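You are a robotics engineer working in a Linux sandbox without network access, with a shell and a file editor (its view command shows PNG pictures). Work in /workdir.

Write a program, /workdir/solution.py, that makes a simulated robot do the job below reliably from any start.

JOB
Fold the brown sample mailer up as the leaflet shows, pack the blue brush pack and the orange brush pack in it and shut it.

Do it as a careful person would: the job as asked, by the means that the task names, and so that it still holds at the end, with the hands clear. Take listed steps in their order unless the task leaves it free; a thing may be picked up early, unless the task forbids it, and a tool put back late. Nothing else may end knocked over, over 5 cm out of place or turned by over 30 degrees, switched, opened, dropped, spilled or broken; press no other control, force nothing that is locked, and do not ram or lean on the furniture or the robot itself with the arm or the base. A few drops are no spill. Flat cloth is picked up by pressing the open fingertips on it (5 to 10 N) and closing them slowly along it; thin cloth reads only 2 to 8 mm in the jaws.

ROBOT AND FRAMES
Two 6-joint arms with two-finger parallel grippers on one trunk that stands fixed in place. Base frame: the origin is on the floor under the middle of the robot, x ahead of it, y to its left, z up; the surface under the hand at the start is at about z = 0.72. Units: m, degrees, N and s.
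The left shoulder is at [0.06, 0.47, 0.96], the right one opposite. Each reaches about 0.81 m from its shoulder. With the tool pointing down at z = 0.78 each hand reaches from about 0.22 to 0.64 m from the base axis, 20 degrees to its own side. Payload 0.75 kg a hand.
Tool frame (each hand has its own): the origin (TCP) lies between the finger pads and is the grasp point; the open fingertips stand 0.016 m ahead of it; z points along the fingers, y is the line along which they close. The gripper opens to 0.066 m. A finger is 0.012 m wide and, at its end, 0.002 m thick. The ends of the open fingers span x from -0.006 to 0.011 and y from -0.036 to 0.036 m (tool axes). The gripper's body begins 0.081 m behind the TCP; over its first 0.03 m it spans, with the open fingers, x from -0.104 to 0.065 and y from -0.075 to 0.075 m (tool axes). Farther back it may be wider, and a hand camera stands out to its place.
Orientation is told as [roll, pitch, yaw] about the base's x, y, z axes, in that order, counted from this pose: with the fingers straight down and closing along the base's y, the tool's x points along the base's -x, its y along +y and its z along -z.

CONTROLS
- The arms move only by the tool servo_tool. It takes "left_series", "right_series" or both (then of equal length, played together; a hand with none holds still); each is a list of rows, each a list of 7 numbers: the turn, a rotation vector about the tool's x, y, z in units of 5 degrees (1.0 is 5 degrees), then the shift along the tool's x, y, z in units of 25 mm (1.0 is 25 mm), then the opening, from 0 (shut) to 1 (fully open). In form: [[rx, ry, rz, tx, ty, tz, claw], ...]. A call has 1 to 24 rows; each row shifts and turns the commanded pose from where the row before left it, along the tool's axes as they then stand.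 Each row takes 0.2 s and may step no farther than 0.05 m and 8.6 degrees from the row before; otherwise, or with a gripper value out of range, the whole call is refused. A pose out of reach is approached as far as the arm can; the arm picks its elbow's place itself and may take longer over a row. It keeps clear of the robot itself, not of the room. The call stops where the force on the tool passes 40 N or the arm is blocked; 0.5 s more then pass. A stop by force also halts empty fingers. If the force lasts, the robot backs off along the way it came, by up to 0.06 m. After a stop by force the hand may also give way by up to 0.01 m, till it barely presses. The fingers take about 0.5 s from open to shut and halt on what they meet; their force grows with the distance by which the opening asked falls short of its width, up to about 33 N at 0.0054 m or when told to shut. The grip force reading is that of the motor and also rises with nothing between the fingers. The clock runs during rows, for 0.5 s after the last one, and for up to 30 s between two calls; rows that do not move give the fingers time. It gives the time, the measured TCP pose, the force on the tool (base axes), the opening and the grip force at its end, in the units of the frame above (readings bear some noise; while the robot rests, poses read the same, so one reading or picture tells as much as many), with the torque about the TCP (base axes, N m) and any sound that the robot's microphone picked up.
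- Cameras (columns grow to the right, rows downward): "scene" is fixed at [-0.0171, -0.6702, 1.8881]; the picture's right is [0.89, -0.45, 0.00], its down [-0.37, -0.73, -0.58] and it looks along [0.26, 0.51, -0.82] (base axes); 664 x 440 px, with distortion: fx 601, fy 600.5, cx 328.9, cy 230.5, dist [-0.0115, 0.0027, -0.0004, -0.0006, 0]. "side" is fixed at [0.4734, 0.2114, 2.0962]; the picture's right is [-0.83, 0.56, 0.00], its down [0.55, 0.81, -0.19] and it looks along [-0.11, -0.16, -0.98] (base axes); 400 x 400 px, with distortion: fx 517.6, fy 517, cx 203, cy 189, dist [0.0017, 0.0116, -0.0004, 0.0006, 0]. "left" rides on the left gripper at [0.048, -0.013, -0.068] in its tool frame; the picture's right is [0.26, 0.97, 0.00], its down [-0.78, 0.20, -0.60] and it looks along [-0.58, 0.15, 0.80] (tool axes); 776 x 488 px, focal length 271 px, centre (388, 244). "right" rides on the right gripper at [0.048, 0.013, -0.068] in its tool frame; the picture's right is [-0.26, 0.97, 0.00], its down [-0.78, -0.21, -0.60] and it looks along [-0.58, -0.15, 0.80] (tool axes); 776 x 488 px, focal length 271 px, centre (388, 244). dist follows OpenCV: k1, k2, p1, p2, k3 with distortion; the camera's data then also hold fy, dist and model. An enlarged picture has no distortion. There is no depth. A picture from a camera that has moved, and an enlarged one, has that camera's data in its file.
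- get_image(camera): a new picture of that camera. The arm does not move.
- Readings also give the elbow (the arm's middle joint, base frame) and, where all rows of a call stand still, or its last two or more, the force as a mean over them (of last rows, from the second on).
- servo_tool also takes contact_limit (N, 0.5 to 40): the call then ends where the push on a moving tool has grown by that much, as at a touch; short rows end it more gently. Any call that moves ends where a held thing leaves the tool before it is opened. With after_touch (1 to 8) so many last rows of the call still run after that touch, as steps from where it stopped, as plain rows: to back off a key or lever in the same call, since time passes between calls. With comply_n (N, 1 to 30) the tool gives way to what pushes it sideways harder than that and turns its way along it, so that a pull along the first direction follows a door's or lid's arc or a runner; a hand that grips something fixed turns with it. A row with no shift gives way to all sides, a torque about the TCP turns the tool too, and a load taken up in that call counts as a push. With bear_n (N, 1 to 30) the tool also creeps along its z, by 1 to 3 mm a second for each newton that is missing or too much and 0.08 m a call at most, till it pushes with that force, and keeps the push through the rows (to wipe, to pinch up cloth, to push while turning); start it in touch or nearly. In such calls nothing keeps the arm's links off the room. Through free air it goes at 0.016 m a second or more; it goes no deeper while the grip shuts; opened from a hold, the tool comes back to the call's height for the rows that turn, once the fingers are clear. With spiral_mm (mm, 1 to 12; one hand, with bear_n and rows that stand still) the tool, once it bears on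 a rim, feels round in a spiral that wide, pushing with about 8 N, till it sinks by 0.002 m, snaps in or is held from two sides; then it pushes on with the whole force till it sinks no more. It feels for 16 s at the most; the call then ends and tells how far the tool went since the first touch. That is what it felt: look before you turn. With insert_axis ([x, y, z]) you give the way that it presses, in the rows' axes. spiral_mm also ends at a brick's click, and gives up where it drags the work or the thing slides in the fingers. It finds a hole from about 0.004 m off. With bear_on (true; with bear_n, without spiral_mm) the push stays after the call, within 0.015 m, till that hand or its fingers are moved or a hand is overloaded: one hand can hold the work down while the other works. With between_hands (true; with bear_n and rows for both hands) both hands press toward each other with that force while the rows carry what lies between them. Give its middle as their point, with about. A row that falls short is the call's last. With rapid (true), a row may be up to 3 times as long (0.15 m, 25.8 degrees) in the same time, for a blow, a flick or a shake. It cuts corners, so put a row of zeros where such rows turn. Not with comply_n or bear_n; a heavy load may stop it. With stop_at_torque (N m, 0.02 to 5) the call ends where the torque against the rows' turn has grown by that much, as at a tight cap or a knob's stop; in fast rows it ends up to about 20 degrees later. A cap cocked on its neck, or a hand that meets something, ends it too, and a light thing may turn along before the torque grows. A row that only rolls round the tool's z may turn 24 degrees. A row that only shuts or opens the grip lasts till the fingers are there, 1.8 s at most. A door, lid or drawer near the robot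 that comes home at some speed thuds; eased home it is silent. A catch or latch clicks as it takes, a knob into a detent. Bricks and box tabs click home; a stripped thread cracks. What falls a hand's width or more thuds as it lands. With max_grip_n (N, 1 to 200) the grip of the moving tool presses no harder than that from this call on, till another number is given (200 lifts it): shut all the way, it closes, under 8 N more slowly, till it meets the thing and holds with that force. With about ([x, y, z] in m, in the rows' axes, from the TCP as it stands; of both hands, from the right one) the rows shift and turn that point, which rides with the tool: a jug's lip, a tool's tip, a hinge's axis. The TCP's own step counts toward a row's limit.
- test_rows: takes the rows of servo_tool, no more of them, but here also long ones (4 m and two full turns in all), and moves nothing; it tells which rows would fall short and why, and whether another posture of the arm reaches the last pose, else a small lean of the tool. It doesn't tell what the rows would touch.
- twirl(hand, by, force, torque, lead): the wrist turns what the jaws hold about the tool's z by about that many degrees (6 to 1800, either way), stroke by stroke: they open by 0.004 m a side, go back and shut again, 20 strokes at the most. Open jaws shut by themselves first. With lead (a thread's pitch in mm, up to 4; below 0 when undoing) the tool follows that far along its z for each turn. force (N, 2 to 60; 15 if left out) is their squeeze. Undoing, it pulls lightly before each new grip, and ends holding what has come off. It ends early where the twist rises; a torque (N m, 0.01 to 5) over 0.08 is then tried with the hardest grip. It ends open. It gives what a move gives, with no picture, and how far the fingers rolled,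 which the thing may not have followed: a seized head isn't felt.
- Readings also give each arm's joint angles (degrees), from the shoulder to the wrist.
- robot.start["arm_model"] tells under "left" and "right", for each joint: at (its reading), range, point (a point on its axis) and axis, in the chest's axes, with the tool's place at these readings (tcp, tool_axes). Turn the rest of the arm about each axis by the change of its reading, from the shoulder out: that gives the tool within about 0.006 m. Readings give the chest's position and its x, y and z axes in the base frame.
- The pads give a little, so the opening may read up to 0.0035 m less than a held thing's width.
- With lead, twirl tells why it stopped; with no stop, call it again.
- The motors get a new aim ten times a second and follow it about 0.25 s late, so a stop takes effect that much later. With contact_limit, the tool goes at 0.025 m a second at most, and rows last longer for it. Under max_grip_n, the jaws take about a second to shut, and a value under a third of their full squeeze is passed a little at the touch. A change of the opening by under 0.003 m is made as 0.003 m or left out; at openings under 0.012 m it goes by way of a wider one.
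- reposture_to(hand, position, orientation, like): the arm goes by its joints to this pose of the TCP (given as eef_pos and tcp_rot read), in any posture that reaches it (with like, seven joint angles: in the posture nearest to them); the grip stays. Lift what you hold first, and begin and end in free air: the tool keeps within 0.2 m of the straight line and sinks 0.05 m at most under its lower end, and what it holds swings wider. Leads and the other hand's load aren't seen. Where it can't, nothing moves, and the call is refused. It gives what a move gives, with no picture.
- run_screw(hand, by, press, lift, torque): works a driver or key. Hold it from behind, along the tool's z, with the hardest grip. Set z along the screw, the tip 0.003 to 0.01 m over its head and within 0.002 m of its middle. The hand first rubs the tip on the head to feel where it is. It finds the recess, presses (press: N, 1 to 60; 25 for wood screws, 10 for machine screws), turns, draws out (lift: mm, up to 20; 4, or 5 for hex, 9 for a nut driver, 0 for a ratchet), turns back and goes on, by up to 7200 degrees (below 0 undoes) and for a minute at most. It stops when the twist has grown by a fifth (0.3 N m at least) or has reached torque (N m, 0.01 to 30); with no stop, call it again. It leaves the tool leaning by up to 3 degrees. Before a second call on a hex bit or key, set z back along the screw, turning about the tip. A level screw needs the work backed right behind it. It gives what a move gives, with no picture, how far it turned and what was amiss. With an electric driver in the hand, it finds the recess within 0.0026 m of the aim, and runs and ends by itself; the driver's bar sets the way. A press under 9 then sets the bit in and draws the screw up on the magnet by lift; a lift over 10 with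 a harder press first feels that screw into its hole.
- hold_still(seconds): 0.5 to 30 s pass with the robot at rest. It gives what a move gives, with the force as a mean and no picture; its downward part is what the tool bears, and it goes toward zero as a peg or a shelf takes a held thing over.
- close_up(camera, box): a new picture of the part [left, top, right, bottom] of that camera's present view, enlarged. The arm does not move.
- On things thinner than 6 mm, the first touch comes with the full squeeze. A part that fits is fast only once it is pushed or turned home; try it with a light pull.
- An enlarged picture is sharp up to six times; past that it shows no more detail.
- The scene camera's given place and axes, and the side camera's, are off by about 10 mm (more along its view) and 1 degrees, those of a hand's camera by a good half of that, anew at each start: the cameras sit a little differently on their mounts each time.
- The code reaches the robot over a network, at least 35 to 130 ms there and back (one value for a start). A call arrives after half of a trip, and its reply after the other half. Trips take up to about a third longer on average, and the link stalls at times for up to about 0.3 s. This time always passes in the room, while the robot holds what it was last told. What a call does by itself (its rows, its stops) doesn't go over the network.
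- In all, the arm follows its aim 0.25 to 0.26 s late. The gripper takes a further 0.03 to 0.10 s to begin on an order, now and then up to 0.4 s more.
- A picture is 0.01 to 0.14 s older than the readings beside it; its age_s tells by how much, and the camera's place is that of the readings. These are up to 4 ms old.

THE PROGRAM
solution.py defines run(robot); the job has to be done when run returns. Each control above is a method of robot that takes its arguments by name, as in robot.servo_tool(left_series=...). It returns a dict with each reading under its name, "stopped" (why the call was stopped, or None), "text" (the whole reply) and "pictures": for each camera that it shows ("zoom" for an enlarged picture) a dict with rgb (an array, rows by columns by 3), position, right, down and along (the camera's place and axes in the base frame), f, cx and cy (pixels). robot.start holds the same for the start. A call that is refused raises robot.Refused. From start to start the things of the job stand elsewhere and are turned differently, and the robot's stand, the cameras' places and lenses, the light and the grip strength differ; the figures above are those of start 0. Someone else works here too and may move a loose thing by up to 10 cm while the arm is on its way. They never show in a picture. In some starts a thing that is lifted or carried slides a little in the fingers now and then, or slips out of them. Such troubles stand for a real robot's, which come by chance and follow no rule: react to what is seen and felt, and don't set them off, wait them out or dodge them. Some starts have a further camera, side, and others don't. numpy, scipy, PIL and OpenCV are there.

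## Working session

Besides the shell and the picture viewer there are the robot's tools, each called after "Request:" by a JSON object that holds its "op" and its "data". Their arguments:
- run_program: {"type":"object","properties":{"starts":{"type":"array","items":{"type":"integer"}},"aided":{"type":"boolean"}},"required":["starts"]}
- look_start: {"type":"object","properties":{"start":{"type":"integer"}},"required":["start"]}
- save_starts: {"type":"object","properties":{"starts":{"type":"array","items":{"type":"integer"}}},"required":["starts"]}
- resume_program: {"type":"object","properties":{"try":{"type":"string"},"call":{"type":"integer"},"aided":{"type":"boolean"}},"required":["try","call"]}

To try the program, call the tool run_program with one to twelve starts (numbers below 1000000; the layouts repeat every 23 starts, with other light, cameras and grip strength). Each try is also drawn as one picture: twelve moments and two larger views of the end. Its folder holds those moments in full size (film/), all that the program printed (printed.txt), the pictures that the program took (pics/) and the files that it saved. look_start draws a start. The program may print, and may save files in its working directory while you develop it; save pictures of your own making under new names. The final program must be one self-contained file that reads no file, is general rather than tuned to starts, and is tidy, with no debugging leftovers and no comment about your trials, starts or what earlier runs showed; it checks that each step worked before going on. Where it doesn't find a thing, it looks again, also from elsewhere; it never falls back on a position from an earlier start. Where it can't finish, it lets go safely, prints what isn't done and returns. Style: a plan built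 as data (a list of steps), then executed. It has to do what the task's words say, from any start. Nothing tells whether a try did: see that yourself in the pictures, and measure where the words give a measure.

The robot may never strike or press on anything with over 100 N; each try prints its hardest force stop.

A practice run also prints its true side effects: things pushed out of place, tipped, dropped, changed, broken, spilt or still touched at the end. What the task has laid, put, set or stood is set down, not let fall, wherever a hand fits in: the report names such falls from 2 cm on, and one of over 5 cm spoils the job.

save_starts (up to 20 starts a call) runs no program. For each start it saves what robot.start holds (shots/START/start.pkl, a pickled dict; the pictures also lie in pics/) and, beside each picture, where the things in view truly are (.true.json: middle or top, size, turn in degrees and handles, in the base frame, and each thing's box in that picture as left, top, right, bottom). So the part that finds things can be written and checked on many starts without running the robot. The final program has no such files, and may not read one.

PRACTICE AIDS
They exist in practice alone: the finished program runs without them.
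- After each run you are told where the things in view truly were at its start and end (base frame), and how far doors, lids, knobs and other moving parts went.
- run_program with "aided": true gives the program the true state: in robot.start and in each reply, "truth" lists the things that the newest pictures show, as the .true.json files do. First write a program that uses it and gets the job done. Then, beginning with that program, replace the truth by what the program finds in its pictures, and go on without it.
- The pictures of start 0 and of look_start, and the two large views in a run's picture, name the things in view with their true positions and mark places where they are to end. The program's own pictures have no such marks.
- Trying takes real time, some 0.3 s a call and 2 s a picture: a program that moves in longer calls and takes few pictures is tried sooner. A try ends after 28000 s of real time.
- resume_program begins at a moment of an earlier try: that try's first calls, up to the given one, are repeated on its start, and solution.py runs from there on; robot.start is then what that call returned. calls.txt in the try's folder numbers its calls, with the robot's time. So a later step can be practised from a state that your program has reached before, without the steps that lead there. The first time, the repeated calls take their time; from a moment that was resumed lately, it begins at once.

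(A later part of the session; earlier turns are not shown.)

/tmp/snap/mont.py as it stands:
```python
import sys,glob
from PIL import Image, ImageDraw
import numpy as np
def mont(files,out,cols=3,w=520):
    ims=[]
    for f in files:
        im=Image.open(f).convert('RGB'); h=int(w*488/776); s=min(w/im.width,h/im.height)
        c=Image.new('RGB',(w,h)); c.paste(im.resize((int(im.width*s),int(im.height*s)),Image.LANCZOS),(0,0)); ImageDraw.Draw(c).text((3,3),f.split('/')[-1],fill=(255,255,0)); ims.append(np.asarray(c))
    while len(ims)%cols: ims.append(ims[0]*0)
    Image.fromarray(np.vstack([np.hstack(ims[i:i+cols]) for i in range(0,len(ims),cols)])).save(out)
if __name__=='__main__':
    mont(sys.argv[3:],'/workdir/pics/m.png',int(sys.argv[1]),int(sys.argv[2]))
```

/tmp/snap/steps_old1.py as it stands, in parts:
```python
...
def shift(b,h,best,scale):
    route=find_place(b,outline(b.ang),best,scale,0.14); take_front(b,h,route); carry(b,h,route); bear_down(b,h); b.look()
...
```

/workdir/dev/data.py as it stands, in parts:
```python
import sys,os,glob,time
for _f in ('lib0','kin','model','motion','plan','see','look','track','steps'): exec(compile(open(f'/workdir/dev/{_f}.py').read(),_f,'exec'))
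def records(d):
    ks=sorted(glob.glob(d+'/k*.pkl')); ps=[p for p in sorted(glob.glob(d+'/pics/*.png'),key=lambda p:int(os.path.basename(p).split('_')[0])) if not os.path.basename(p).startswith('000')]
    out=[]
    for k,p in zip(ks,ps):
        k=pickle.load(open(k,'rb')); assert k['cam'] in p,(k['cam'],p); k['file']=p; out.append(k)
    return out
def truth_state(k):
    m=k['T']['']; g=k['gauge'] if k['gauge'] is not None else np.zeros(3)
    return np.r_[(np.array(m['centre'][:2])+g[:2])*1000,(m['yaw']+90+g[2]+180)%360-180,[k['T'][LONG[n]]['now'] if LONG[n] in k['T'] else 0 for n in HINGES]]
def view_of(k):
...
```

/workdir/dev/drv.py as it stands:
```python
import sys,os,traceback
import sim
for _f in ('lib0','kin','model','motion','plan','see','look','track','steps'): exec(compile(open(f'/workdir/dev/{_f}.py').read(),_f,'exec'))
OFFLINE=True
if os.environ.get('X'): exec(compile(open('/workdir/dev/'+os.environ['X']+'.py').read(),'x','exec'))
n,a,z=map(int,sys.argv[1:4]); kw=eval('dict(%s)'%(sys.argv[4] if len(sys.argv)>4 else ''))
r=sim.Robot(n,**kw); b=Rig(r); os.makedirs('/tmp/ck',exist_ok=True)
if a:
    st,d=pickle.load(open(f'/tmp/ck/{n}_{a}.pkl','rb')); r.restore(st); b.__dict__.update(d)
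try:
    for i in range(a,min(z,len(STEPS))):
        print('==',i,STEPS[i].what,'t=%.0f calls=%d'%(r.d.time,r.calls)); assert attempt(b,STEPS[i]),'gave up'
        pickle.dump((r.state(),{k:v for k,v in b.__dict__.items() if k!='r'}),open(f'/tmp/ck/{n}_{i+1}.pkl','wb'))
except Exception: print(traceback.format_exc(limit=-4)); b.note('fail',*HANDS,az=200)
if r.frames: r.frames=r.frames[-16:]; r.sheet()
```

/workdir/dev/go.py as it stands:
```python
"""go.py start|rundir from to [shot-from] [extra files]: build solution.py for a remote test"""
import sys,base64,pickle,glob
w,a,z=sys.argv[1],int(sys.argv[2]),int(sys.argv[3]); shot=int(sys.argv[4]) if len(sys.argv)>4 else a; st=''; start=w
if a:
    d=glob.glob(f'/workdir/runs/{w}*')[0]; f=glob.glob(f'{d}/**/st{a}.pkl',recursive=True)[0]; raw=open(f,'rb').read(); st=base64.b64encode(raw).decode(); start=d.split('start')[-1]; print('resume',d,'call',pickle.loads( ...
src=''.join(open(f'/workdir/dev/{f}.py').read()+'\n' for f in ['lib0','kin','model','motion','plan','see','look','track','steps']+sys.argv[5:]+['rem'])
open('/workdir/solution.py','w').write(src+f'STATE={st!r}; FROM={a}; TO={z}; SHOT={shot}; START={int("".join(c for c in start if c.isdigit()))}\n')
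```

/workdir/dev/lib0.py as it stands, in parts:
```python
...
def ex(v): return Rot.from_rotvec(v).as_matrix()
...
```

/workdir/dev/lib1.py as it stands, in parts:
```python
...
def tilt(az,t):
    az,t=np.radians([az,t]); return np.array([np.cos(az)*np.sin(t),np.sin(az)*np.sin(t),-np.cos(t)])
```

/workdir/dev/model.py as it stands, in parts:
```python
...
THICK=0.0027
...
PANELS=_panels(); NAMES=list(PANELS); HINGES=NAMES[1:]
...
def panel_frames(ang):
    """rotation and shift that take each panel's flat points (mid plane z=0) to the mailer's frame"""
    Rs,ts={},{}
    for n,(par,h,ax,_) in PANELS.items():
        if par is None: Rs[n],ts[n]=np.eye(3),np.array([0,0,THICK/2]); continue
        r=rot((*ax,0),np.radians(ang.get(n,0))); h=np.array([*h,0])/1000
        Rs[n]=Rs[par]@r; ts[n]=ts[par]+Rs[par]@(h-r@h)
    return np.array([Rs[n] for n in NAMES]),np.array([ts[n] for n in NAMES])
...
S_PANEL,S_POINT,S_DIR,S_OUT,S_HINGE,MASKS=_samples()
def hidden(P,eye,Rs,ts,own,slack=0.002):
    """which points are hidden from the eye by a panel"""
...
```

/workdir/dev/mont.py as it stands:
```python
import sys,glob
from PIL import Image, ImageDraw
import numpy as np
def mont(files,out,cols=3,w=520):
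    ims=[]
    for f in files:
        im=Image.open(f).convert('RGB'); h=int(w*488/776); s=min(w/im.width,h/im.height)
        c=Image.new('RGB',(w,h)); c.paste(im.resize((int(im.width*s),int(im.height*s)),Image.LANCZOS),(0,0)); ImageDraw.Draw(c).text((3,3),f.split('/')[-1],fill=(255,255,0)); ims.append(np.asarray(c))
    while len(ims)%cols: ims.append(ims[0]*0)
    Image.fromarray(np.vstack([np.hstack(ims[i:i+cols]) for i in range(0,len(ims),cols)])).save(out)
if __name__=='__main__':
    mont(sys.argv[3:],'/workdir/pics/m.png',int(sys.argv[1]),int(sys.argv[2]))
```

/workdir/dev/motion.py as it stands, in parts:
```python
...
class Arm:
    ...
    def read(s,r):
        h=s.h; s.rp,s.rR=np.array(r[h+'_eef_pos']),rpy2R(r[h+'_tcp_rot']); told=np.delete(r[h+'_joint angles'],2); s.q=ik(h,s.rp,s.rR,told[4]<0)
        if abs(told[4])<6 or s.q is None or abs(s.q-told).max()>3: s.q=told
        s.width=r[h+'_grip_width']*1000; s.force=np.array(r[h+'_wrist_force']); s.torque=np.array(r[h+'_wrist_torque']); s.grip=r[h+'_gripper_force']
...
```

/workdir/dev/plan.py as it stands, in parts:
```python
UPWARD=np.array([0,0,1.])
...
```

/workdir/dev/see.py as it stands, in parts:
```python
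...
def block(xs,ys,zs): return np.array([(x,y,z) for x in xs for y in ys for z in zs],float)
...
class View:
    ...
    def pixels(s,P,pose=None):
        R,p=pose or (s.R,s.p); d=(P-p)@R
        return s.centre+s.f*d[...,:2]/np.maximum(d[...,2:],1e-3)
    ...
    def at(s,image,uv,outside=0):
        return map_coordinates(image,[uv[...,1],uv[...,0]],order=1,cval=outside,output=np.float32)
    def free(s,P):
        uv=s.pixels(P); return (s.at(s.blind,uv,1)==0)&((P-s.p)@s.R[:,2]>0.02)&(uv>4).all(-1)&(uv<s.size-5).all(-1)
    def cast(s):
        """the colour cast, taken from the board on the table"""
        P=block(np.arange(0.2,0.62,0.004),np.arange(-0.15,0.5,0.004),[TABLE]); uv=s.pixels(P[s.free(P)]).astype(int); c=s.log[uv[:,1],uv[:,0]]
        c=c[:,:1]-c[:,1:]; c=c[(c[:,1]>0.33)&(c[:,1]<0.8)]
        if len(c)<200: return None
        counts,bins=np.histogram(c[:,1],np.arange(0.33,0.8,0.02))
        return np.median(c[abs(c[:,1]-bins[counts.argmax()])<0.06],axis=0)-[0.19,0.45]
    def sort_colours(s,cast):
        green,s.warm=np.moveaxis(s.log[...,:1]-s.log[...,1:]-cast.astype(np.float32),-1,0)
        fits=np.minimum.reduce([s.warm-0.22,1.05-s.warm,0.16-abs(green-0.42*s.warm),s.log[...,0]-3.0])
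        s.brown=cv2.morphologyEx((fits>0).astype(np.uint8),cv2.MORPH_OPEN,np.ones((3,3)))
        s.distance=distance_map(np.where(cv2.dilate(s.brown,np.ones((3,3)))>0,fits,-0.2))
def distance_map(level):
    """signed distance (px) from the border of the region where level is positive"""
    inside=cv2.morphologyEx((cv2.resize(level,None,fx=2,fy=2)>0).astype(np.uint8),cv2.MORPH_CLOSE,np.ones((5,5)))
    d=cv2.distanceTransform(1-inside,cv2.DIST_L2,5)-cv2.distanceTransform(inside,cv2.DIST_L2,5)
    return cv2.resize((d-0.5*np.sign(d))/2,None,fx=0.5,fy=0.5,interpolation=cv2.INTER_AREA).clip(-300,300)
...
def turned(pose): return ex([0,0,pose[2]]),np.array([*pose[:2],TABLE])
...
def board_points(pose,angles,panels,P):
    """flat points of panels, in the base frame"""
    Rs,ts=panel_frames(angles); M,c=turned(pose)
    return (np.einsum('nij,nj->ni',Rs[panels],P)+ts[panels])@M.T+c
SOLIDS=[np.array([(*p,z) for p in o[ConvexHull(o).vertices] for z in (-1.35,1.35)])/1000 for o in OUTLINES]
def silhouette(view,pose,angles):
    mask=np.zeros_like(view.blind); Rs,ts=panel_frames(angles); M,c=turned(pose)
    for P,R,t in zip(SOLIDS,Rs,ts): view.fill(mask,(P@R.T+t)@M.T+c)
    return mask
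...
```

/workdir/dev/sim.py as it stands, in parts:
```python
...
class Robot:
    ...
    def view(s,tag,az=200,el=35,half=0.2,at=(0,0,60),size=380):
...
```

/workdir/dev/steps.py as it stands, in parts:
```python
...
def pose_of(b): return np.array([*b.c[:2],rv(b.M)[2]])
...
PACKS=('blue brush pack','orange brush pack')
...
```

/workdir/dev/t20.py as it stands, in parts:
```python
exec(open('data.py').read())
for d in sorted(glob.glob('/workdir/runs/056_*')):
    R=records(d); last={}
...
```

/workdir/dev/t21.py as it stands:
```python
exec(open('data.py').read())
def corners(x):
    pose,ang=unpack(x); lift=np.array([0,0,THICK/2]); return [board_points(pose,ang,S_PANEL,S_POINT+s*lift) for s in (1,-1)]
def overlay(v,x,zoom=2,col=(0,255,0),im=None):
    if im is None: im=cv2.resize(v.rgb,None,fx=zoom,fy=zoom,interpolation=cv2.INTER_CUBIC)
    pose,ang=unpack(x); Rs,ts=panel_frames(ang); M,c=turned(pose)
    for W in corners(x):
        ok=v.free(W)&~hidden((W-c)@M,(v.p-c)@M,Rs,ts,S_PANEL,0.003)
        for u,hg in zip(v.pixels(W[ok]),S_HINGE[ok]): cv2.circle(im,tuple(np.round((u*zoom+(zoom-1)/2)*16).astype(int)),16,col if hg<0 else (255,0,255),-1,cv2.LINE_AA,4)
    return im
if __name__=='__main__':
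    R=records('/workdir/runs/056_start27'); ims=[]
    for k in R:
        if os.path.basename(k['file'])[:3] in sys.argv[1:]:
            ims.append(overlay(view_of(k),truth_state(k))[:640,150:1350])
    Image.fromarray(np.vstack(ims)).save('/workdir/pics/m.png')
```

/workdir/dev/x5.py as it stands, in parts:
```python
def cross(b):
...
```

View /workdir/pics/m.png

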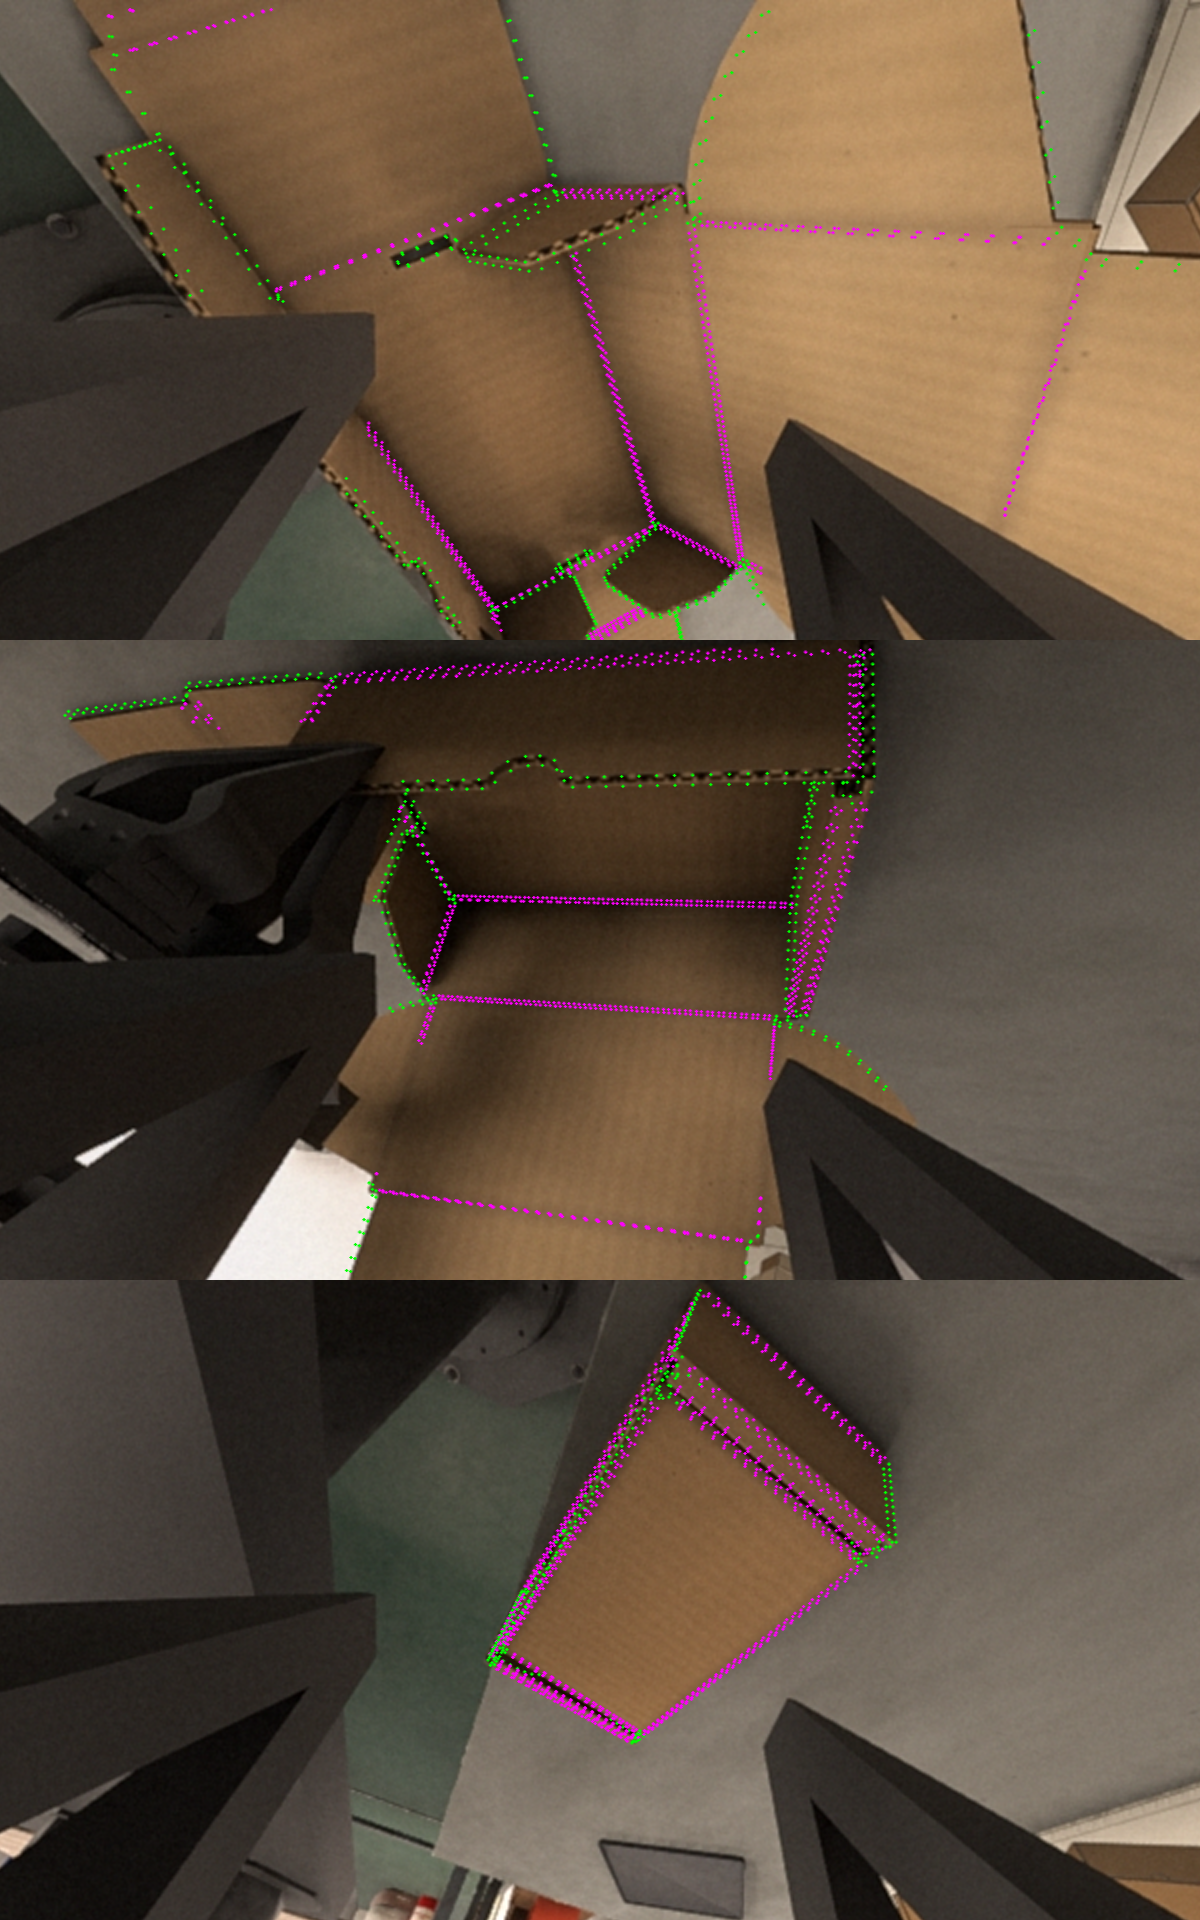

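```bash
cd /workdir/dev && cat > fit.py <<'E'
RAD=np.pi/180
def _carries():
    """which panels each hinge carries"""
    def line(n): return [n]+line(PANELS[n][0]) if n else []
    return np.array([[h in line(n) for h in HINGES] for n in NAMES])
CARRIES=_carries()
PIVOTS,AXES=[np.array([(*PANELS[n][i],0) for n in HINGES],float) for i in (1,2)]
def unpack(x): return x[:3]*[0.001,0.001,RAD],dict(zip(HINGES,x[3:]))
def state_of(b): return np.r_[pose_of(b)*[1000,1000,1/RAD],[b.ang[n] for n in HINGES]]
def edges_seen(view,pose,angles):
    """the edge points that a view shows: panel, place, pixel, outward normal, length in pixels, and whether on the outline; and the mask"""
    Rs,ts=panel_frames(angles); M,c=turned(pose); R=Rs[S_PANEL]; local=np.einsum('nij,nj->ni',R,S_POINT)+ts[S_PANEL]; W=local@M.T+c
    i=np.nonzero(view.free(W))[0]; W,R=W[i],M@R[i]; uv=view.pixels(W); shift=lambda D:view.pixels(W+D*0.001)-uv
    along=shift(np.einsum('nij,nj->ni',R,S_DIR[i])); length=np.linalg.norm(along,axis=1)+1e-9; normal=along[:,::-1]*[1,-1]/length[:,None]
    side=lambda D:np.sign((shift(D)*normal).sum(1))[:,None]
    normal=normal*side(np.einsum('nij,nj->ni',R,S_OUT[i])); corner=W+R[:,:,2]*side(R[:,:,2])*THICK/2; at=view.pixels(corner); mask=silhouette(view,pose,angles)
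    outer=(view.at(mask,at+2.5*normal)<0.3)&(view.at(mask,at+6*normal)<0.3); inner=~outer&(S_HINGE[i]<0)
    inner[inner]=~hidden(local[i[inner]],(view.p-c)@M,Rs,ts,S_PANEL[i[inner]],0.003); keep=outer|inner; W=np.where(outer[:,None],corner,W)[keep]
    return S_PANEL[i[keep]],W,view.pixels(W),normal[keep],5*length[keep],outer[keep],mask
def evidence(view,uv,normal,length,outer,offsets):
    """how much each point's normal looks like an edge at these offsets (px)"""
    step=offsets[1]-offsets[0]; line=uv[:,None]+normal[:,None]*np.r_[offsets-step/2,offsets[-1]+step/2][:,None]; e=np.zeros((len(uv),len(offsets)))
    e[outer]=np.diff((view.at(view.distance,line[outer],np.nan)/1.5).clip(-0.5,0.5),axis=1)
    along=(normal[:,::-1]*[1,-1]*length.clip(3,12)[:,None]/3)[~outer,None]; shade=np.mean([view.at(view.shade,line[~outer]+k*along,np.nan) for k in (-1,0,1)],axis=0)
    e[~outer]=(2.5*(abs(np.diff(shade,axis=1))-0.012*step)).clip(0,0.3*step)
    return np.nan_to_num(e).clip(0,1)
class Fit:
    """the state of the mailer that explains some views; with its tilt and each camera's small error"""
    def __init__(s,views,prior,spread):
        s.views=views; s.cameras=[(v.R,v.p) for v in views]; s.prior=np.r_[prior,np.zeros(3+6*len(views))]
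        s.spread=np.r_[spread,1,1,1,np.tile([0.2]*3+[0.7]*3,len(views))]
    def place(s,x):
        pose,angles=unpack(x); c=turned(pose)[1]; tilt=ex([*-x[19:21]*RAD,0])
        for v,(R,p),d in zip(s.views,s.cameras,x[22:].reshape(-1,6)): v.R,v.p=tilt@ex(-d[:3]*RAD)@R,c+tilt@(p-d[3:]/1000-c)-UPWARD*x[21]/1000
        return pose,angles
    def slopes(s,k,x,panel,W,uv,normal):
        """how far the points move along their normals with each part of the state"""
        v=s.views[k]; pose,angles=unpack(x); M,c=turned(pose); Rs,ts=panel_frames(angles); J=np.zeros((len(W),len(x)))
        g=np.c_[normal*v.f,-((uv-v.centre)*normal).sum(1)]@v.R.T/((W-v.p)@v.R[:,2])[:,None]; twist=np.cross(W-c,g)*RAD
        axes=np.einsum('nij,nj->ni',Rs[1:],AXES)@M.T; pivots=(np.einsum('nij,nj->ni',Rs[1:],PIVOTS/1000)+ts[1:])@M.T
        J[:,:3]=np.c_[g[:,:2]/1000,twist[:,2]]; J[:,3:19]=(twist@axes.T-g@np.cross(axes,pivots).T*RAD)*CARRIES[panel]
        J[:,19:22]=np.c_[twist[:,:2],g[:,2]/1000]; J[:,22+6*k:28+6*k]=np.c_[np.cross(W-v.p,g)*RAD,g/1000]
        return J
    def doubt(s,x): return 5*np.log1p(((x-s.prior)/s.spread)**2/9).sum()
    def refine(s,x,widths=(10,5,2.5,1.5,1)):
        for width in widths:
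            pose,angles=s.place(x); offsets=np.linspace(-3,3,25)*width if width>3 else np.arange(-8,8.1); parts=[]
            for k,v in enumerate(s.views):
                panel,W,uv,normal,length,outer,_=edges_seen(v,pose,angles); weight=np.minimum(length/5,1)*np.where(outer,1,0.5*(width<7))
                parts.append((s.slopes(k,x,panel,W,uv,normal),evidence(v,uv,normal,length,outer,offsets),weight,outer))
            J,e,weight,outer=map(np.concatenate,zip(*parts)); dx=x*0
            for _ in range(8):
                near=e*np.exp(-0.5*((offsets-(J@dx)[:,None])/width)**2); found=near.sum(1); w=weight*found/(found+0.25)/(width+2)**2
                pull=10/9/(s.spread**2+(x+dx-s.prior)**2/9); info=J.T@(J*w[:,None])+np.diag(pull)
                dx=np.linalg.solve(info,J.T@(w*(near@offsets)/(found+1e-9))+pull*(s.prior-x))
            x=x+dx
        s.known=1/np.sqrt(np.diag(np.linalg.inv(info)))
        return x
    def score(s,x,width=1.5):
        pose,angles=s.place(x); offsets=np.arange(-3,3.1)*width/1.5; total=-s.doubt(x); hits=[]; s.astray=0
        for v in s.views:
            panel,W,uv,normal,length,outer,mask=edges_seen(v,pose,angles); weight=np.minimum(length/5,1); vote=v.vote[mask[::3,::3]>0]
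            found=(evidence(v,uv,normal,length,outer,offsets)@np.exp(-0.5*(offsets/width)**2)).clip(0,1)
            total+=0.3*weight@np.where(outer,np.log((0.2+found)/0.45),np.log((0.5+found)/0.7))+0.01*vote.sum(); hits.append(found[outer]>0.4)
        s.hits=np.concatenate(hits)
        return total
    def scan(s,x,name):
        """the state with the best other angle of one hinge"""
        i=3+HINGES.index(name); trials=[np.r_[x[:i],a,x[i+1:]] for a in np.arange(-8,150,4.) if abs(a-x[i])>7]
        return max(trials,key=lambda t:s.score(t,3))
    def solve(s,wanted,others=()):
        best=max([s.refine(np.r_[x,s.prior[len(x):]],w) for x in (s.prior,*others) for w in ((10,5,2.5,1.5,1),(20,14,7,3.5,2,1))],key=s.score)
        for name in wanted: best=max([best,s.refine(s.scan(best,name),(4,2.5,1.5,1))],key=s.score)
        best=s.refine(best,(1,)); s.total=s.score(best)
        return best
E
python3 - <<'E'
import re
s=open('/workdir/dev/see.py').read()
s=s.replace("""        s.distance=distance_map(np.where(cv2.dilate(s.brown,np.ones((3,3)))>0,fits,-0.2))
""","""        s.distance=distance_map(np.where(cv2.dilate(s.brown,np.ones((3,3)))>0,fits,-0.2)); s.shade=s.log[...,1].copy()
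        s.blue=((s.warm<-0.45)&(green<-0.15)).astype(np.uint8); s.orange=((green>0.45)&(s.warm>1.05)).astype(np.uint8)
        s.vote=np.where(s.blind|s.blue|s.orange|(s.log[...,0]<3.2),0,2.*s.brown-1)[::3,::3]
""")
open('/workdir/dev/see.py','w').write(s)
s=open('/workdir/dev/track.py').read()
s=re.sub(r"def unpack.*\ndef state_of.*\n","",s); open('/workdir/dev/track.py','w').write(s)
for f in ('data.py','drv.py','go.py'):
    s=open('/workdir/dev/'+f).read(); s=s.replace("'look','track'","'look','fit','track'"); open('/workdir/dev/'+f,'w').write(s)
E
cat > t22.py <<'E'
exec(open('t21.py').read().split("if __name__")[0])
if os.environ.get('X'): exec(open(os.environ['X']+'.py').read())
def looks(d):
    out=[]
    for k in records(d):
        if k['tag']==0 or k['cam']=='scene' or (k['wanted'] and 'pack' in k['wanted'][0]): continue
        if out and out[-1][-1]['cam']==k['cam'] and out[-1][-1]['wanted']==k['wanted'] and k['call']-out[-1][-1]['call']<6 and len(out[-1])<2: out[-1].append(k)
        else: out.append([k])
    return out
def expected(tag,w,two):
    if tag==1: return {'front':80 if two else 24} if w else {}
    if tag==2: return {'bearL':24}
    if tag==3: return dict(back=52,bearL=12)
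    if tag==4: return dict(back=82,bearL=0,bearR=-4)
    if w==('back',) and tag in(11,14): return dict(back=84)
    if w==('back','bearR'): return dict(front=88)
    if w==('back',): return dict(front=88)
    if w==('front',): return dict(front=84)
    if 'ear' in w[0]: return {w[0]:91}
    if len(w)==3: return dict(zip(w,(90,82,98)))
    if 'outer' in w[0]: return {w[0]:47}
    if w==('tuck','lid'): return dict(tuck=63)
    if 'wing' in w[0]: return {w[0]:92}
    if w==('lid','tuck'): return dict(lid=90,tuck=90)
    return {}
SP={n:3 for n in HINGES}; SP.update(back=7,front=4,bearL=5,bearR=5)
rng=np.random.default_rng(0); show=os.environ.get('S','').split(); ims=[]
for d in sys.argv[1:]:
    L=looks(glob.glob(f'/workdir/runs/*{d}')[0]); prev=None
    for ks in L:
        k=ks[-1]; t=truth_state(k); w=k['wanted']
        if prev is None: prev=np.r_[t[:3],np.zeros(16)]
        x0=prev.copy(); prev=t
        if np.linalg.norm(t[:2]-x0[:2])>18: x0[:3]=t[:3]+rng.normal(0,1,3)*[5,4,2]
        old=x0.copy()
        for n,a in expected(k['tag'],w,len(ks)>1).items(): x0[3+HINGES.index(n)]=a
        name=os.path.basename(k['file'])[:3]
        if show and name not in show: continue
        t0=time.time(); vs=[view_of(k) for k in ks]; F=Fit(vs,x0,np.r_[6,6,3,[10 if n in w else SP[n] for n in HINGES]]); x=F.solve(w,[old]); e=x[:19]-t; M=ex([0,0,t[2]*RAD])[:2,:2]; e[:2]=e[:2]@M
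        bad=[(n,v) for n,v in zip(HINGES,e[3:]) if n in w or abs(v)>4]
        print(d[-2:],name,'s%d'%k['tag'],len(ks),'pose',e[:3].round(1),' '.join('%s %.0f%+.1f(%.1f)'%(n,t[3+HINGES.index(n)],v,1/F.known[3+HINGES.index(n)]) for n,v in bad),'| tilt %.1f/%d hit %.2f/%d %.1fs'%(np.hypot(*x[19:21]),k['T']['']['tilt'],F.hits.mean(),len(F.hits),time.time()-t0),flush=True)
        if show:
            F.place(x); ims+=[overlay(v,x[:19],1.3) for v in vs]
if ims:
    ims+=[ims[0]*0]*(len(ims)%2); Image.fromarray(np.vstack([np.hstack(ims[i:i+2]) for i in range(0,len(ims),2)])).save('/workdir/pics/m.png')
E
OMP_NUM_THREADS=1 python3 t22.py 056_start27
```

```text
27 064 s1 1 pose [-0.7 -0.1  0.1] front 25+0.3(1.8) | tilt 0.1/0 hit 1.00/161 0.3s
27 105 s1 2 pose [-0.4  0.7  0.8] front 72-0.9(0.8) | tilt 0.2/0 hit 0.98/302 0.6s
27 131 s2 1 pose [0.1 1.1 0.5] bearL 24-0.9(1.8) | tilt 0.1/0 hit 0.99/224 0.3s
27 149 s3 1 pose [-0.7  0.1  0.6] back 50+0.4(1.2) bearL 12-0.7(1.3) | tilt 0.6/0 hit 0.99/172 0.4s
27 178 s4 2 pose [ 0.4  2.6 -0.1] front 71-1.4(0.6) back 78+0.4(0.8) lid 0+0.4(1.0) | tilt 0.7/0 hit 0.95/275 1.1s
27 193 s5 1 pose [0.1 1.5 0.7] back 78-0.2(1.1) bearR -7+1.3(1.4) | tilt 0.2/0 hit 0.99/91 0.4s
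27 211 s6 2 pose [-0.7  1.2  0.5] back 69+0.5(0.9) bearR 91-2.1(1.0) | tilt 0.6/0 hit 0.98/292 0.9s
27 226 s7 2 pose [-1.5  1.1  0.8] front 87+1.1(0.6) fearR 92-2.2(0.9) | tilt 0.3/0 hit 0.96/464 0.9s
27 232 s8 1 pose [-2.6  0.5  0.2] front 73+1.2(0.7) | tilt 0.3/0 hit 0.95/222 0.3s
27 242 s8 1 pose [-0.3 -0.4  0.9] back 71-0.6(1.1) | tilt 0.0/0 hit 0.94/133 0.3s
27 258 s8 2 pose [-0.9  1.2  0.7] back 69-0.4(0.9) bearL 93-0.2(0.8) | tilt 0.2/0 hit 0.95/267 0.9s
27 277 s9 2 pose [-0.9  0.4  0.4] front 88+1.3(0.6) fearL 92-1.6(1.0) | tilt 0.4/0 hit 0.92/479 0.9s
27 290 s10 1 pose [-0.6  0.6  0.8] outerL 46+0.5(0.9) | tilt 0.4/0 hit 0.97/177 0.3s
27 305 s11 1 pose [-0.   1.2  0.6] back 85+0.9(1.0) | tilt 0.2/0 hit 0.99/191 0.3s
27 327 s11 2 pose [-1.   0.5  0.8] bearL 89+5.4(1.7) outerL 90-0.7(0.6) topL 80-1.0(6.6) innerL 99-0.4(6.4) | tilt 0.5/0 hit 0.96/385 1.2s
27 333 s12 1 pose [-1.5  1.   0.9] front 88+1.0(0.6) | tilt 0.5/0 hit 0.93/228 0.3s
27 343 s12 1 pose [-0.7  0.8 -0.1] back 88-0.7(1.0) | tilt 0.1/0 hit 0.99/213 0.3s
27 356 s12 1 pose [-1.4  0.8  0.3] outerR 89-42.4(1.4) | tilt 0.8/2 hit 1.00/163 0.3s
27 361 s13 1 pose [0.1 1.3 0.1] back 89+1.0(0.7) | tilt 0.7/2 hit 0.83/211 0.3s
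27 382 s14 2 pose [-1.1  0.9 -0.2] outerR 90-1.1(0.6) topR 82-8.0(4.6) innerR 98+7.0(4.6) | tilt 1.3/2 hit 0.96/406 1.2s
27 391 s16 1 pose [-1.2  0.   0.5] back 89-0.7(1.8) lid -0+0.8(3.1) | tilt 0.8/0 hit 0.94/185 0.5s
27 410 s17 1 pose [-2.6  0.3  0.1] back 89-0.6(1.3) lid -0+2.8(2.1) | tilt 0.7/0 hit 0.96/246 0.5s
27 432 s18 1 pose [-0.7 -0.4  0.5] front 89+1.5(1.0) | tilt 0.3/0 hit 0.90/196 0.3s
27 443 s18 1 pose [-1.7 -0.2  0.5] back 90-0.2(1.3) | tilt 0.5/1 hit 0.95/166 0.3s
27 460 s18 1 pose [-1.4 -0.7 -0. ] lid 1+2.9(2.1) tuck 63-1.6(1.7) | tilt 0.1/0 hit 0.92/217 0.5s
27 471 s19 1 pose [-1.8 -0.4  0.6] lid -1+0.4(2.2) wingR 90-1.9(1.0) | tilt 0.3/0 hit 0.99/136 0.4s
27 480 s20 1 pose [-2.6 -0.2  0.3] front 89+1.8(0.9) | tilt 0.6/0 hit 0.96/190 0.3s
27 490 s20 1 pose [-1.   1.  -0.1] back 89+1.5(0.7) | tilt 0.8/1 hit 0.91/96 0.3s
27 500 s20 1 pose [0.5 1.8 0.2] lid -1+0.4(1.6) wingL 90-0.9(1.8) | tilt 0.4/0 hit 1.00/224 0.5s
27 520 s21 2 pose [-2.   2.   0.2] lid 91-5.5(0.7) tuck 88+5.3(1.1) | tilt 0.4/0 hit 0.94/391 1.0s
```

```bash
cd /workdir/dev && (OMP_NUM_THREADS=1 python3 t22.py 056_start23 056_start25 056_start29 > /tmp/a.txt &  OMP_NUM_THREADS=1 python3 t22.py 056_start31 056_start34 056_start45 > /tmp/b.txt; wait); cat > flt.py <<'E'
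import sys,re,numpy as np
P=[]
for l in sys.stdin:
    p=np.array(re.search(r'pose \[(.*?)\]',l)[1].split(),float); e=[(n,float(v)) for n,v in re.findall(r'(\w+) -?\d+([+-][\d.]+)\(',l) if n[:3] not in('top','inn')]; hit=float(re.search(r'hit ([\d.]+|nan)',l)[1]); P.append(p)
    if abs(p[:2]).max()>3.5 or abs(p[2])>1.6 or any(abs(v)>4 for n,v in e) or hit<0.85: print(l.rstrip()[:170])
print(len(P),np.mean(P,0).round(2),np.std(P,0).round(2))
E
cat /tmp/a.txt /tmp/b.txt | python3 flt.py
```

```text
23 360 s12 1 pose [-0.  -0.   0.4] outerR 90-43.1(1.5) | tilt 0.4/1 hit 1.00/147 0.3s
23 364 s13 1 pose [-0.7  1.6 -0.3] back 89-0.4(0.7) | tilt 0.4/1 hit 0.82/183 0.3s
23 526 s20 1 pose [  0.1 -10.6  -0.4] back 89+0.8(1.1) tuck 135-73.0(2.8) | tilt 0.5/0 hit 0.87/215 0.3s
25 367 s11 2 pose [-0.9 -1.2 -0.3] fearL 89+4.4(2.0) outerL 90-1.1(0.6) topL 81-2.6(6.5) innerL 98+1.5(6.3) | tilt 0.5/1 hit 0.91/220 1.3s
25 395 s12 1 pose [-0.3  0.3 -0.7] outerR 90-43.0(1.2) | tilt 1.1/1 hit 0.98/201 0.3s
25 401 s13 1 pose [-0.5 -0.1 -0.5] back 88+0.0(1.1) | tilt 0.5/2 hit 0.72/169 0.3s
25 536 s20 1 pose [-1.2  0.2  0.7] back 89-1.4(1.2) tuck 61+4.2(1.2) | tilt 0.9/1 hit 0.81/182 0.4s
25 545 s20 1 pose [-0.2 -0.2 -0.2] lid -1+1.8(2.8) tuck 65-4.4(2.8) wingL 90+0.7(3.8) | tilt 0.2/0 hit 0.98/151 0.5s
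25 567 s21 2 pose [-1.5  1.9 -0.3] lid 92-4.3(1.0) tuck 88+0.8(1.0) wingR 89+5.9(2.8) | tilt 0.2/0 hit 0.83/507 1.1s
29 111 s1 2 pose [ 12.5  -2.1 -26.2] front 72+0.8(1.9) back 0-8.8(2.2) | tilt 0.4/0 hit 0.17/330 0.6s
31 332 s10 1 pose [ 2.  -2.4  0.6] outerL 45+0.1(1.0) | tilt 0.7/0 hit 0.84/141 0.3s
31 347 s11 1 pose [ 4.4 -1.1 -0. ] back 84+0.2(1.0) | tilt 0.7/0 hit 0.98/166 0.3s
31 370 s11 2 pose [ 3.4 -3.4  0.5] fearL 89+6.8(1.1) bearL 89-5.6(1.2) outerL 90-1.5(0.5) topL 82+1.3(6.5) innerL 97+7.4(6.4) | tilt 1.0/0 hit 0.94/230 1.2s
31 401 s12 1 pose [ 1.1 -0.8 -0.5] outerR 89-40.8(1.4) | tilt 0.7/2 hit 0.97/168 0.3s
31 406 s13 1 pose [2.9 0.8 0. ] back 89+1.5(0.7) | tilt 1.0/2 hit 0.82/209 0.3s
31 430 s14 2 pose [ 2.1 -0.4  0.1] fearR 90+6.0(1.5) outerR 90-1.5(0.6) topR 85-8.3(4.6) innerR 94+7.7(4.6) | tilt 0.7/1 hit 0.83/464 1.2s
31 542 s20 1 pose [ 3.1 -1.4  0.5] back 89-0.3(0.9) tuck 136-75.5(2.8) | tilt 1.1/0 hit 0.99/166 0.3s
31 562 s20 1 pose [ 2.3 -0.5 -0.1] lid -1+1.4(2.0) tuck 82+55.2(1.6) wingL 56+2.4(1.2) | tilt 0.3/0 hit 0.88/165 0.4s
31 572 s20 1 pose [ 4.  -0.5 -0.4] lid -1+0.4(1.1) wingL 93+0.1(1.9) | tilt 0.4/1 hit 0.99/177 0.4s
31 595 s21 2 pose [56.   8.1  0.2] back 90-39.9(2.0) lid -2+96.5(1.6) tuck 58+30.4(6.5) | tilt 2.5/91 hit 0.76/433 0.9s
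31 607 s21 2 pose [55.4  9.1 -0.2] back 90-17.0(2.1) lid -2+80.0(1.9) tuck 58+28.3(5.6) | tilt 1.8/91 hit 0.69/366 0.8s
31 620 s21 2 pose [55.7  9.  -0.2] back 90-16.9(2.1) lid -2+79.8(1.9) tuck 58+29.2(5.9) | tilt 1.8/91 hit 0.70/369 0.8s
34 344 s11 2 pose [-0.6  0.3  0.1] fearL 89+6.4(1.2) bearL 89-7.4(1.3) outerL 90-1.3(0.5) topL 80-1.7(6.5) innerL 99+0.7(6.3) | tilt 0.4/0 hit 0.93/218 1.3s
34 513 s20 1 pose [0.3 0.8 0.9] back 89-0.4(0.9) tuck 137-74.9(2.8) | tilt 0.5/0 hit 0.99/155 0.3s
34 534 s20 1 pose [1.3 2.3 0.3] lid -6-0.6(1.7) tuck 132+6.7(2.1) wingL 57+30.6(1.5) | tilt 0.8/1 hit 0.97/223 0.4s
34 545 s20 1 pose [1.  2.5 0.5] lid -7-0.6(1.7) tuck 125+7.7(2.3) wingL 57+25.5(1.4) | tilt 1.4/1 hit 0.97/224 0.4s
45 324 s10 2 pose [ 1.7 -1.8  0.1] front 72+15.7(2.9) outerL -0-0.4(0.8) topL 0-1.3(6.5) innerL -0+2.3(6.6) | tilt 0.6/0 hit 0.92/434 1.0s
45 384 s11 2 pose [ 0.4 -0.4  0.2] fearL 89+6.0(1.2) bearL 89+6.2(1.3) outerL 90-1.6(0.5) topL 80-1.1(6.5) innerL 99+0.3(6.3) | tilt 0.5/1 hit 0.91/270 1.2s
45 415 s12 1 pose [ 0.8  0.1 -0.2] outerR 90-43.2(1.2) | tilt 0.8/1 hit 0.98/203 0.3s
45 420 s13 1 pose [ 0.7  0.  -0.8] back 89-0.6(1.1) | tilt 0.6/2 hit 0.74/163 0.3s
45 520 s18 1 pose [ 1.1 -1.7 -0.6] lid 2+4.1(2.4) tuck 62-6.2(2.8) | tilt 0.3/0 hit 0.90/220 0.4s
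45 558 s20 1 pose [ 0.4 -0.1 -0.9] back 89-1.1(1.3) tuck 137-75.3(2.8) | tilt 0.4/0 hit 0.74/166 0.3s
45 581 s20 1 pose [ 1.1  0.8 -0.4] lid -6-0.4(1.7) tuck 128+8.7(2.5) wingL 57+25.4(1.3) | tilt 0.6/1 hit 0.95/220 0.4s
45 591 s20 1 pose [ 1.5  0.2 -0.5] lid -7+0.7(1.8) wingL 57+35.7(5.0) | tilt 0.2/1 hit 0.87/208 0.4s
194 [ 1.18 -0.23 -0.08] [6.99 1.67 1.92]
```

```bash
cd /workdir/runs && grep -h "pack at" 056_*/log.txt | tr '\n' ' '; python3 ../dev/mont.py 3 520 056_start40/pics/006_scene.png 056_start27/pics/006_scene.png 056_start45/pics/006_scene.png 056_start27/pics/400_right.png 056_start27/pics/419_right.png 056_start27/pics/426_right.png 056_start27/pics/392_scene.png 056_start27/pics/414_right.png 056_start40/pics/000_side.png; ls 056_start*/pics/000_side.png; ls /workdir/shots/*/pics/*side.png | wc -l
```

```text
   pack at [  11. -171.    9.] 76 0    pack at [27. -2. 12.] 85 0    pack at [-22.  -5.  12.] 86 0    pack at [32.  5. 12.] 88 0    pack at [-18.   3.  20.] 87 28    pack at [32.  2. 12.] 81 0    pack at [-15.   4.  22.] 87 36    pack at [29. -2. 12.] 83 0    pack at [-17.  -1.  12.] 86 0    pack at [29. -1. 12.] 86 0    pack at [-18.  -3.  12.] 87 0    pack at [37. -1. 12.] 83 0    pack at [-8.  1. 12.] 86 0 056_start23/pics/000_side.png
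056_start25/pics/000_side.png
056_start27/pics/000_side.png
056_start29/pics/000_side.png
056_start31/pics/000_side.png
056_start34/pics/000_side.png
056_start40/pics/000_side.png
056_start45/pics/000_side.png
23
```

View /workdir/pics/m.png

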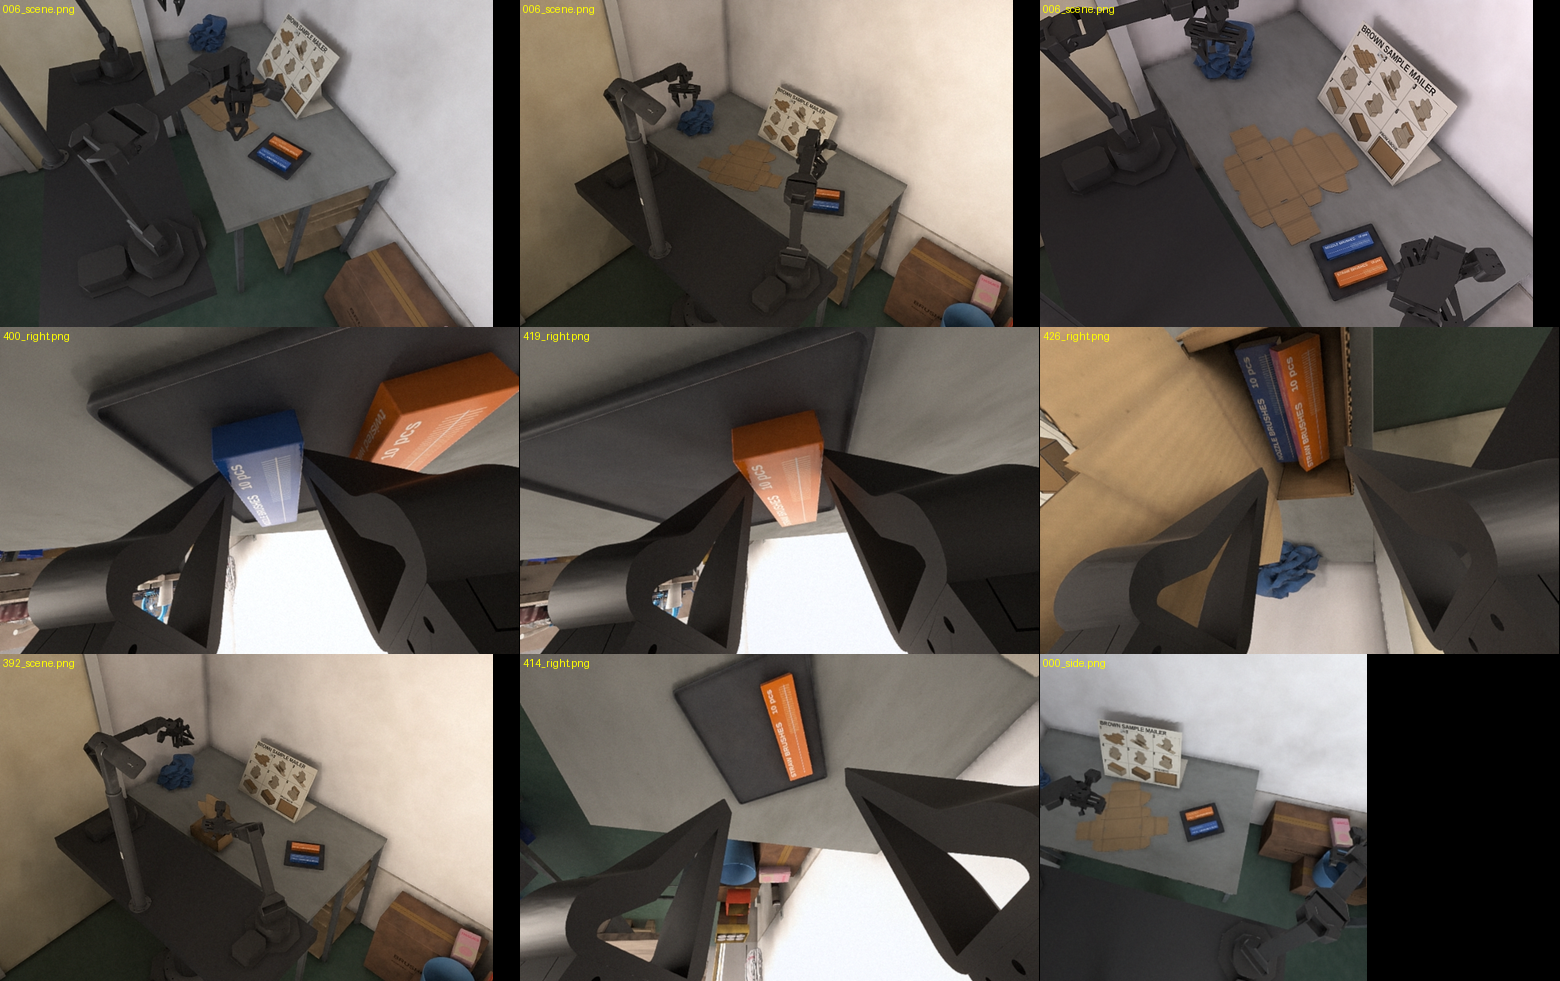

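```bash
cd /workdir/dev && cat > t23.py <<'E'
exec(open('data.py').read())
import matplotlib; matplotlib.use('Agg'); import matplotlib.pyplot as plt
fig,ax=plt.subplots(2,3,figsize=(15,9)); ax=ax.ravel()
for a,d in zip(ax,[d for d in sorted(glob.glob('/workdir/runs/056_*')) if d[-2:] not in('29','40')]):
    for k in records(d):
        if k['tag'] not in(16,17,18) or k['cam']!='right': continue
        v=view_of(k); x=truth_state(k); pose,ang=unpack(x); Rs,ts=panel_frames(ang); M,c=turned(pose); cast=v.arms['right'].cast; green=v.log[...,0]-v.log[...,1]-cast[0]
        for n,col in zip(PACKS,('b','r')):
            t=k['T'][n]
            if t['tilt']>3: continue
            P=block(np.linspace(-.055,.055,14),np.linspace(-.012,.012,5),[.009])@ex([0,0,np.radians(t['yaw'])]).T+t['centre']+k['gauge']*[1,1,0]
            P=P[v.free(P)&~hidden((P-c)@M,(v.p-c)@M,Rs,ts,np.full(len(P),-1))]; uv=v.pixels(P); a.plot(v.at(v.warm,uv),v.at(green,uv),col+'.',ms=2)
        P=board_points(pose,ang,S_PANEL,S_POINT-S_OUT*0.008)[::3]; P=P[v.free(P)]; uv=v.pixels(P); a.plot(v.at(v.warm,uv),v.at(green,uv),'g.',ms=1)
    a.set_xlim(-1.5,2.2); a.set_ylim(-1,1.2); a.grid()
plt.tight_layout(); plt.savefig('/workdir/pics/m.png',dpi=80)
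E
python3 t23.py
```

```text
Traceback (most recent call last):
  File "/workdir/dev/t23.py", line 2, in <module>
    import matplotlib; matplotlib.use('Agg'); import matplotlib.pyplot as plt
    ^^^^^^^^^^^^^^^^^
ModuleNotFoundError: No module named 'matplotlib'
```

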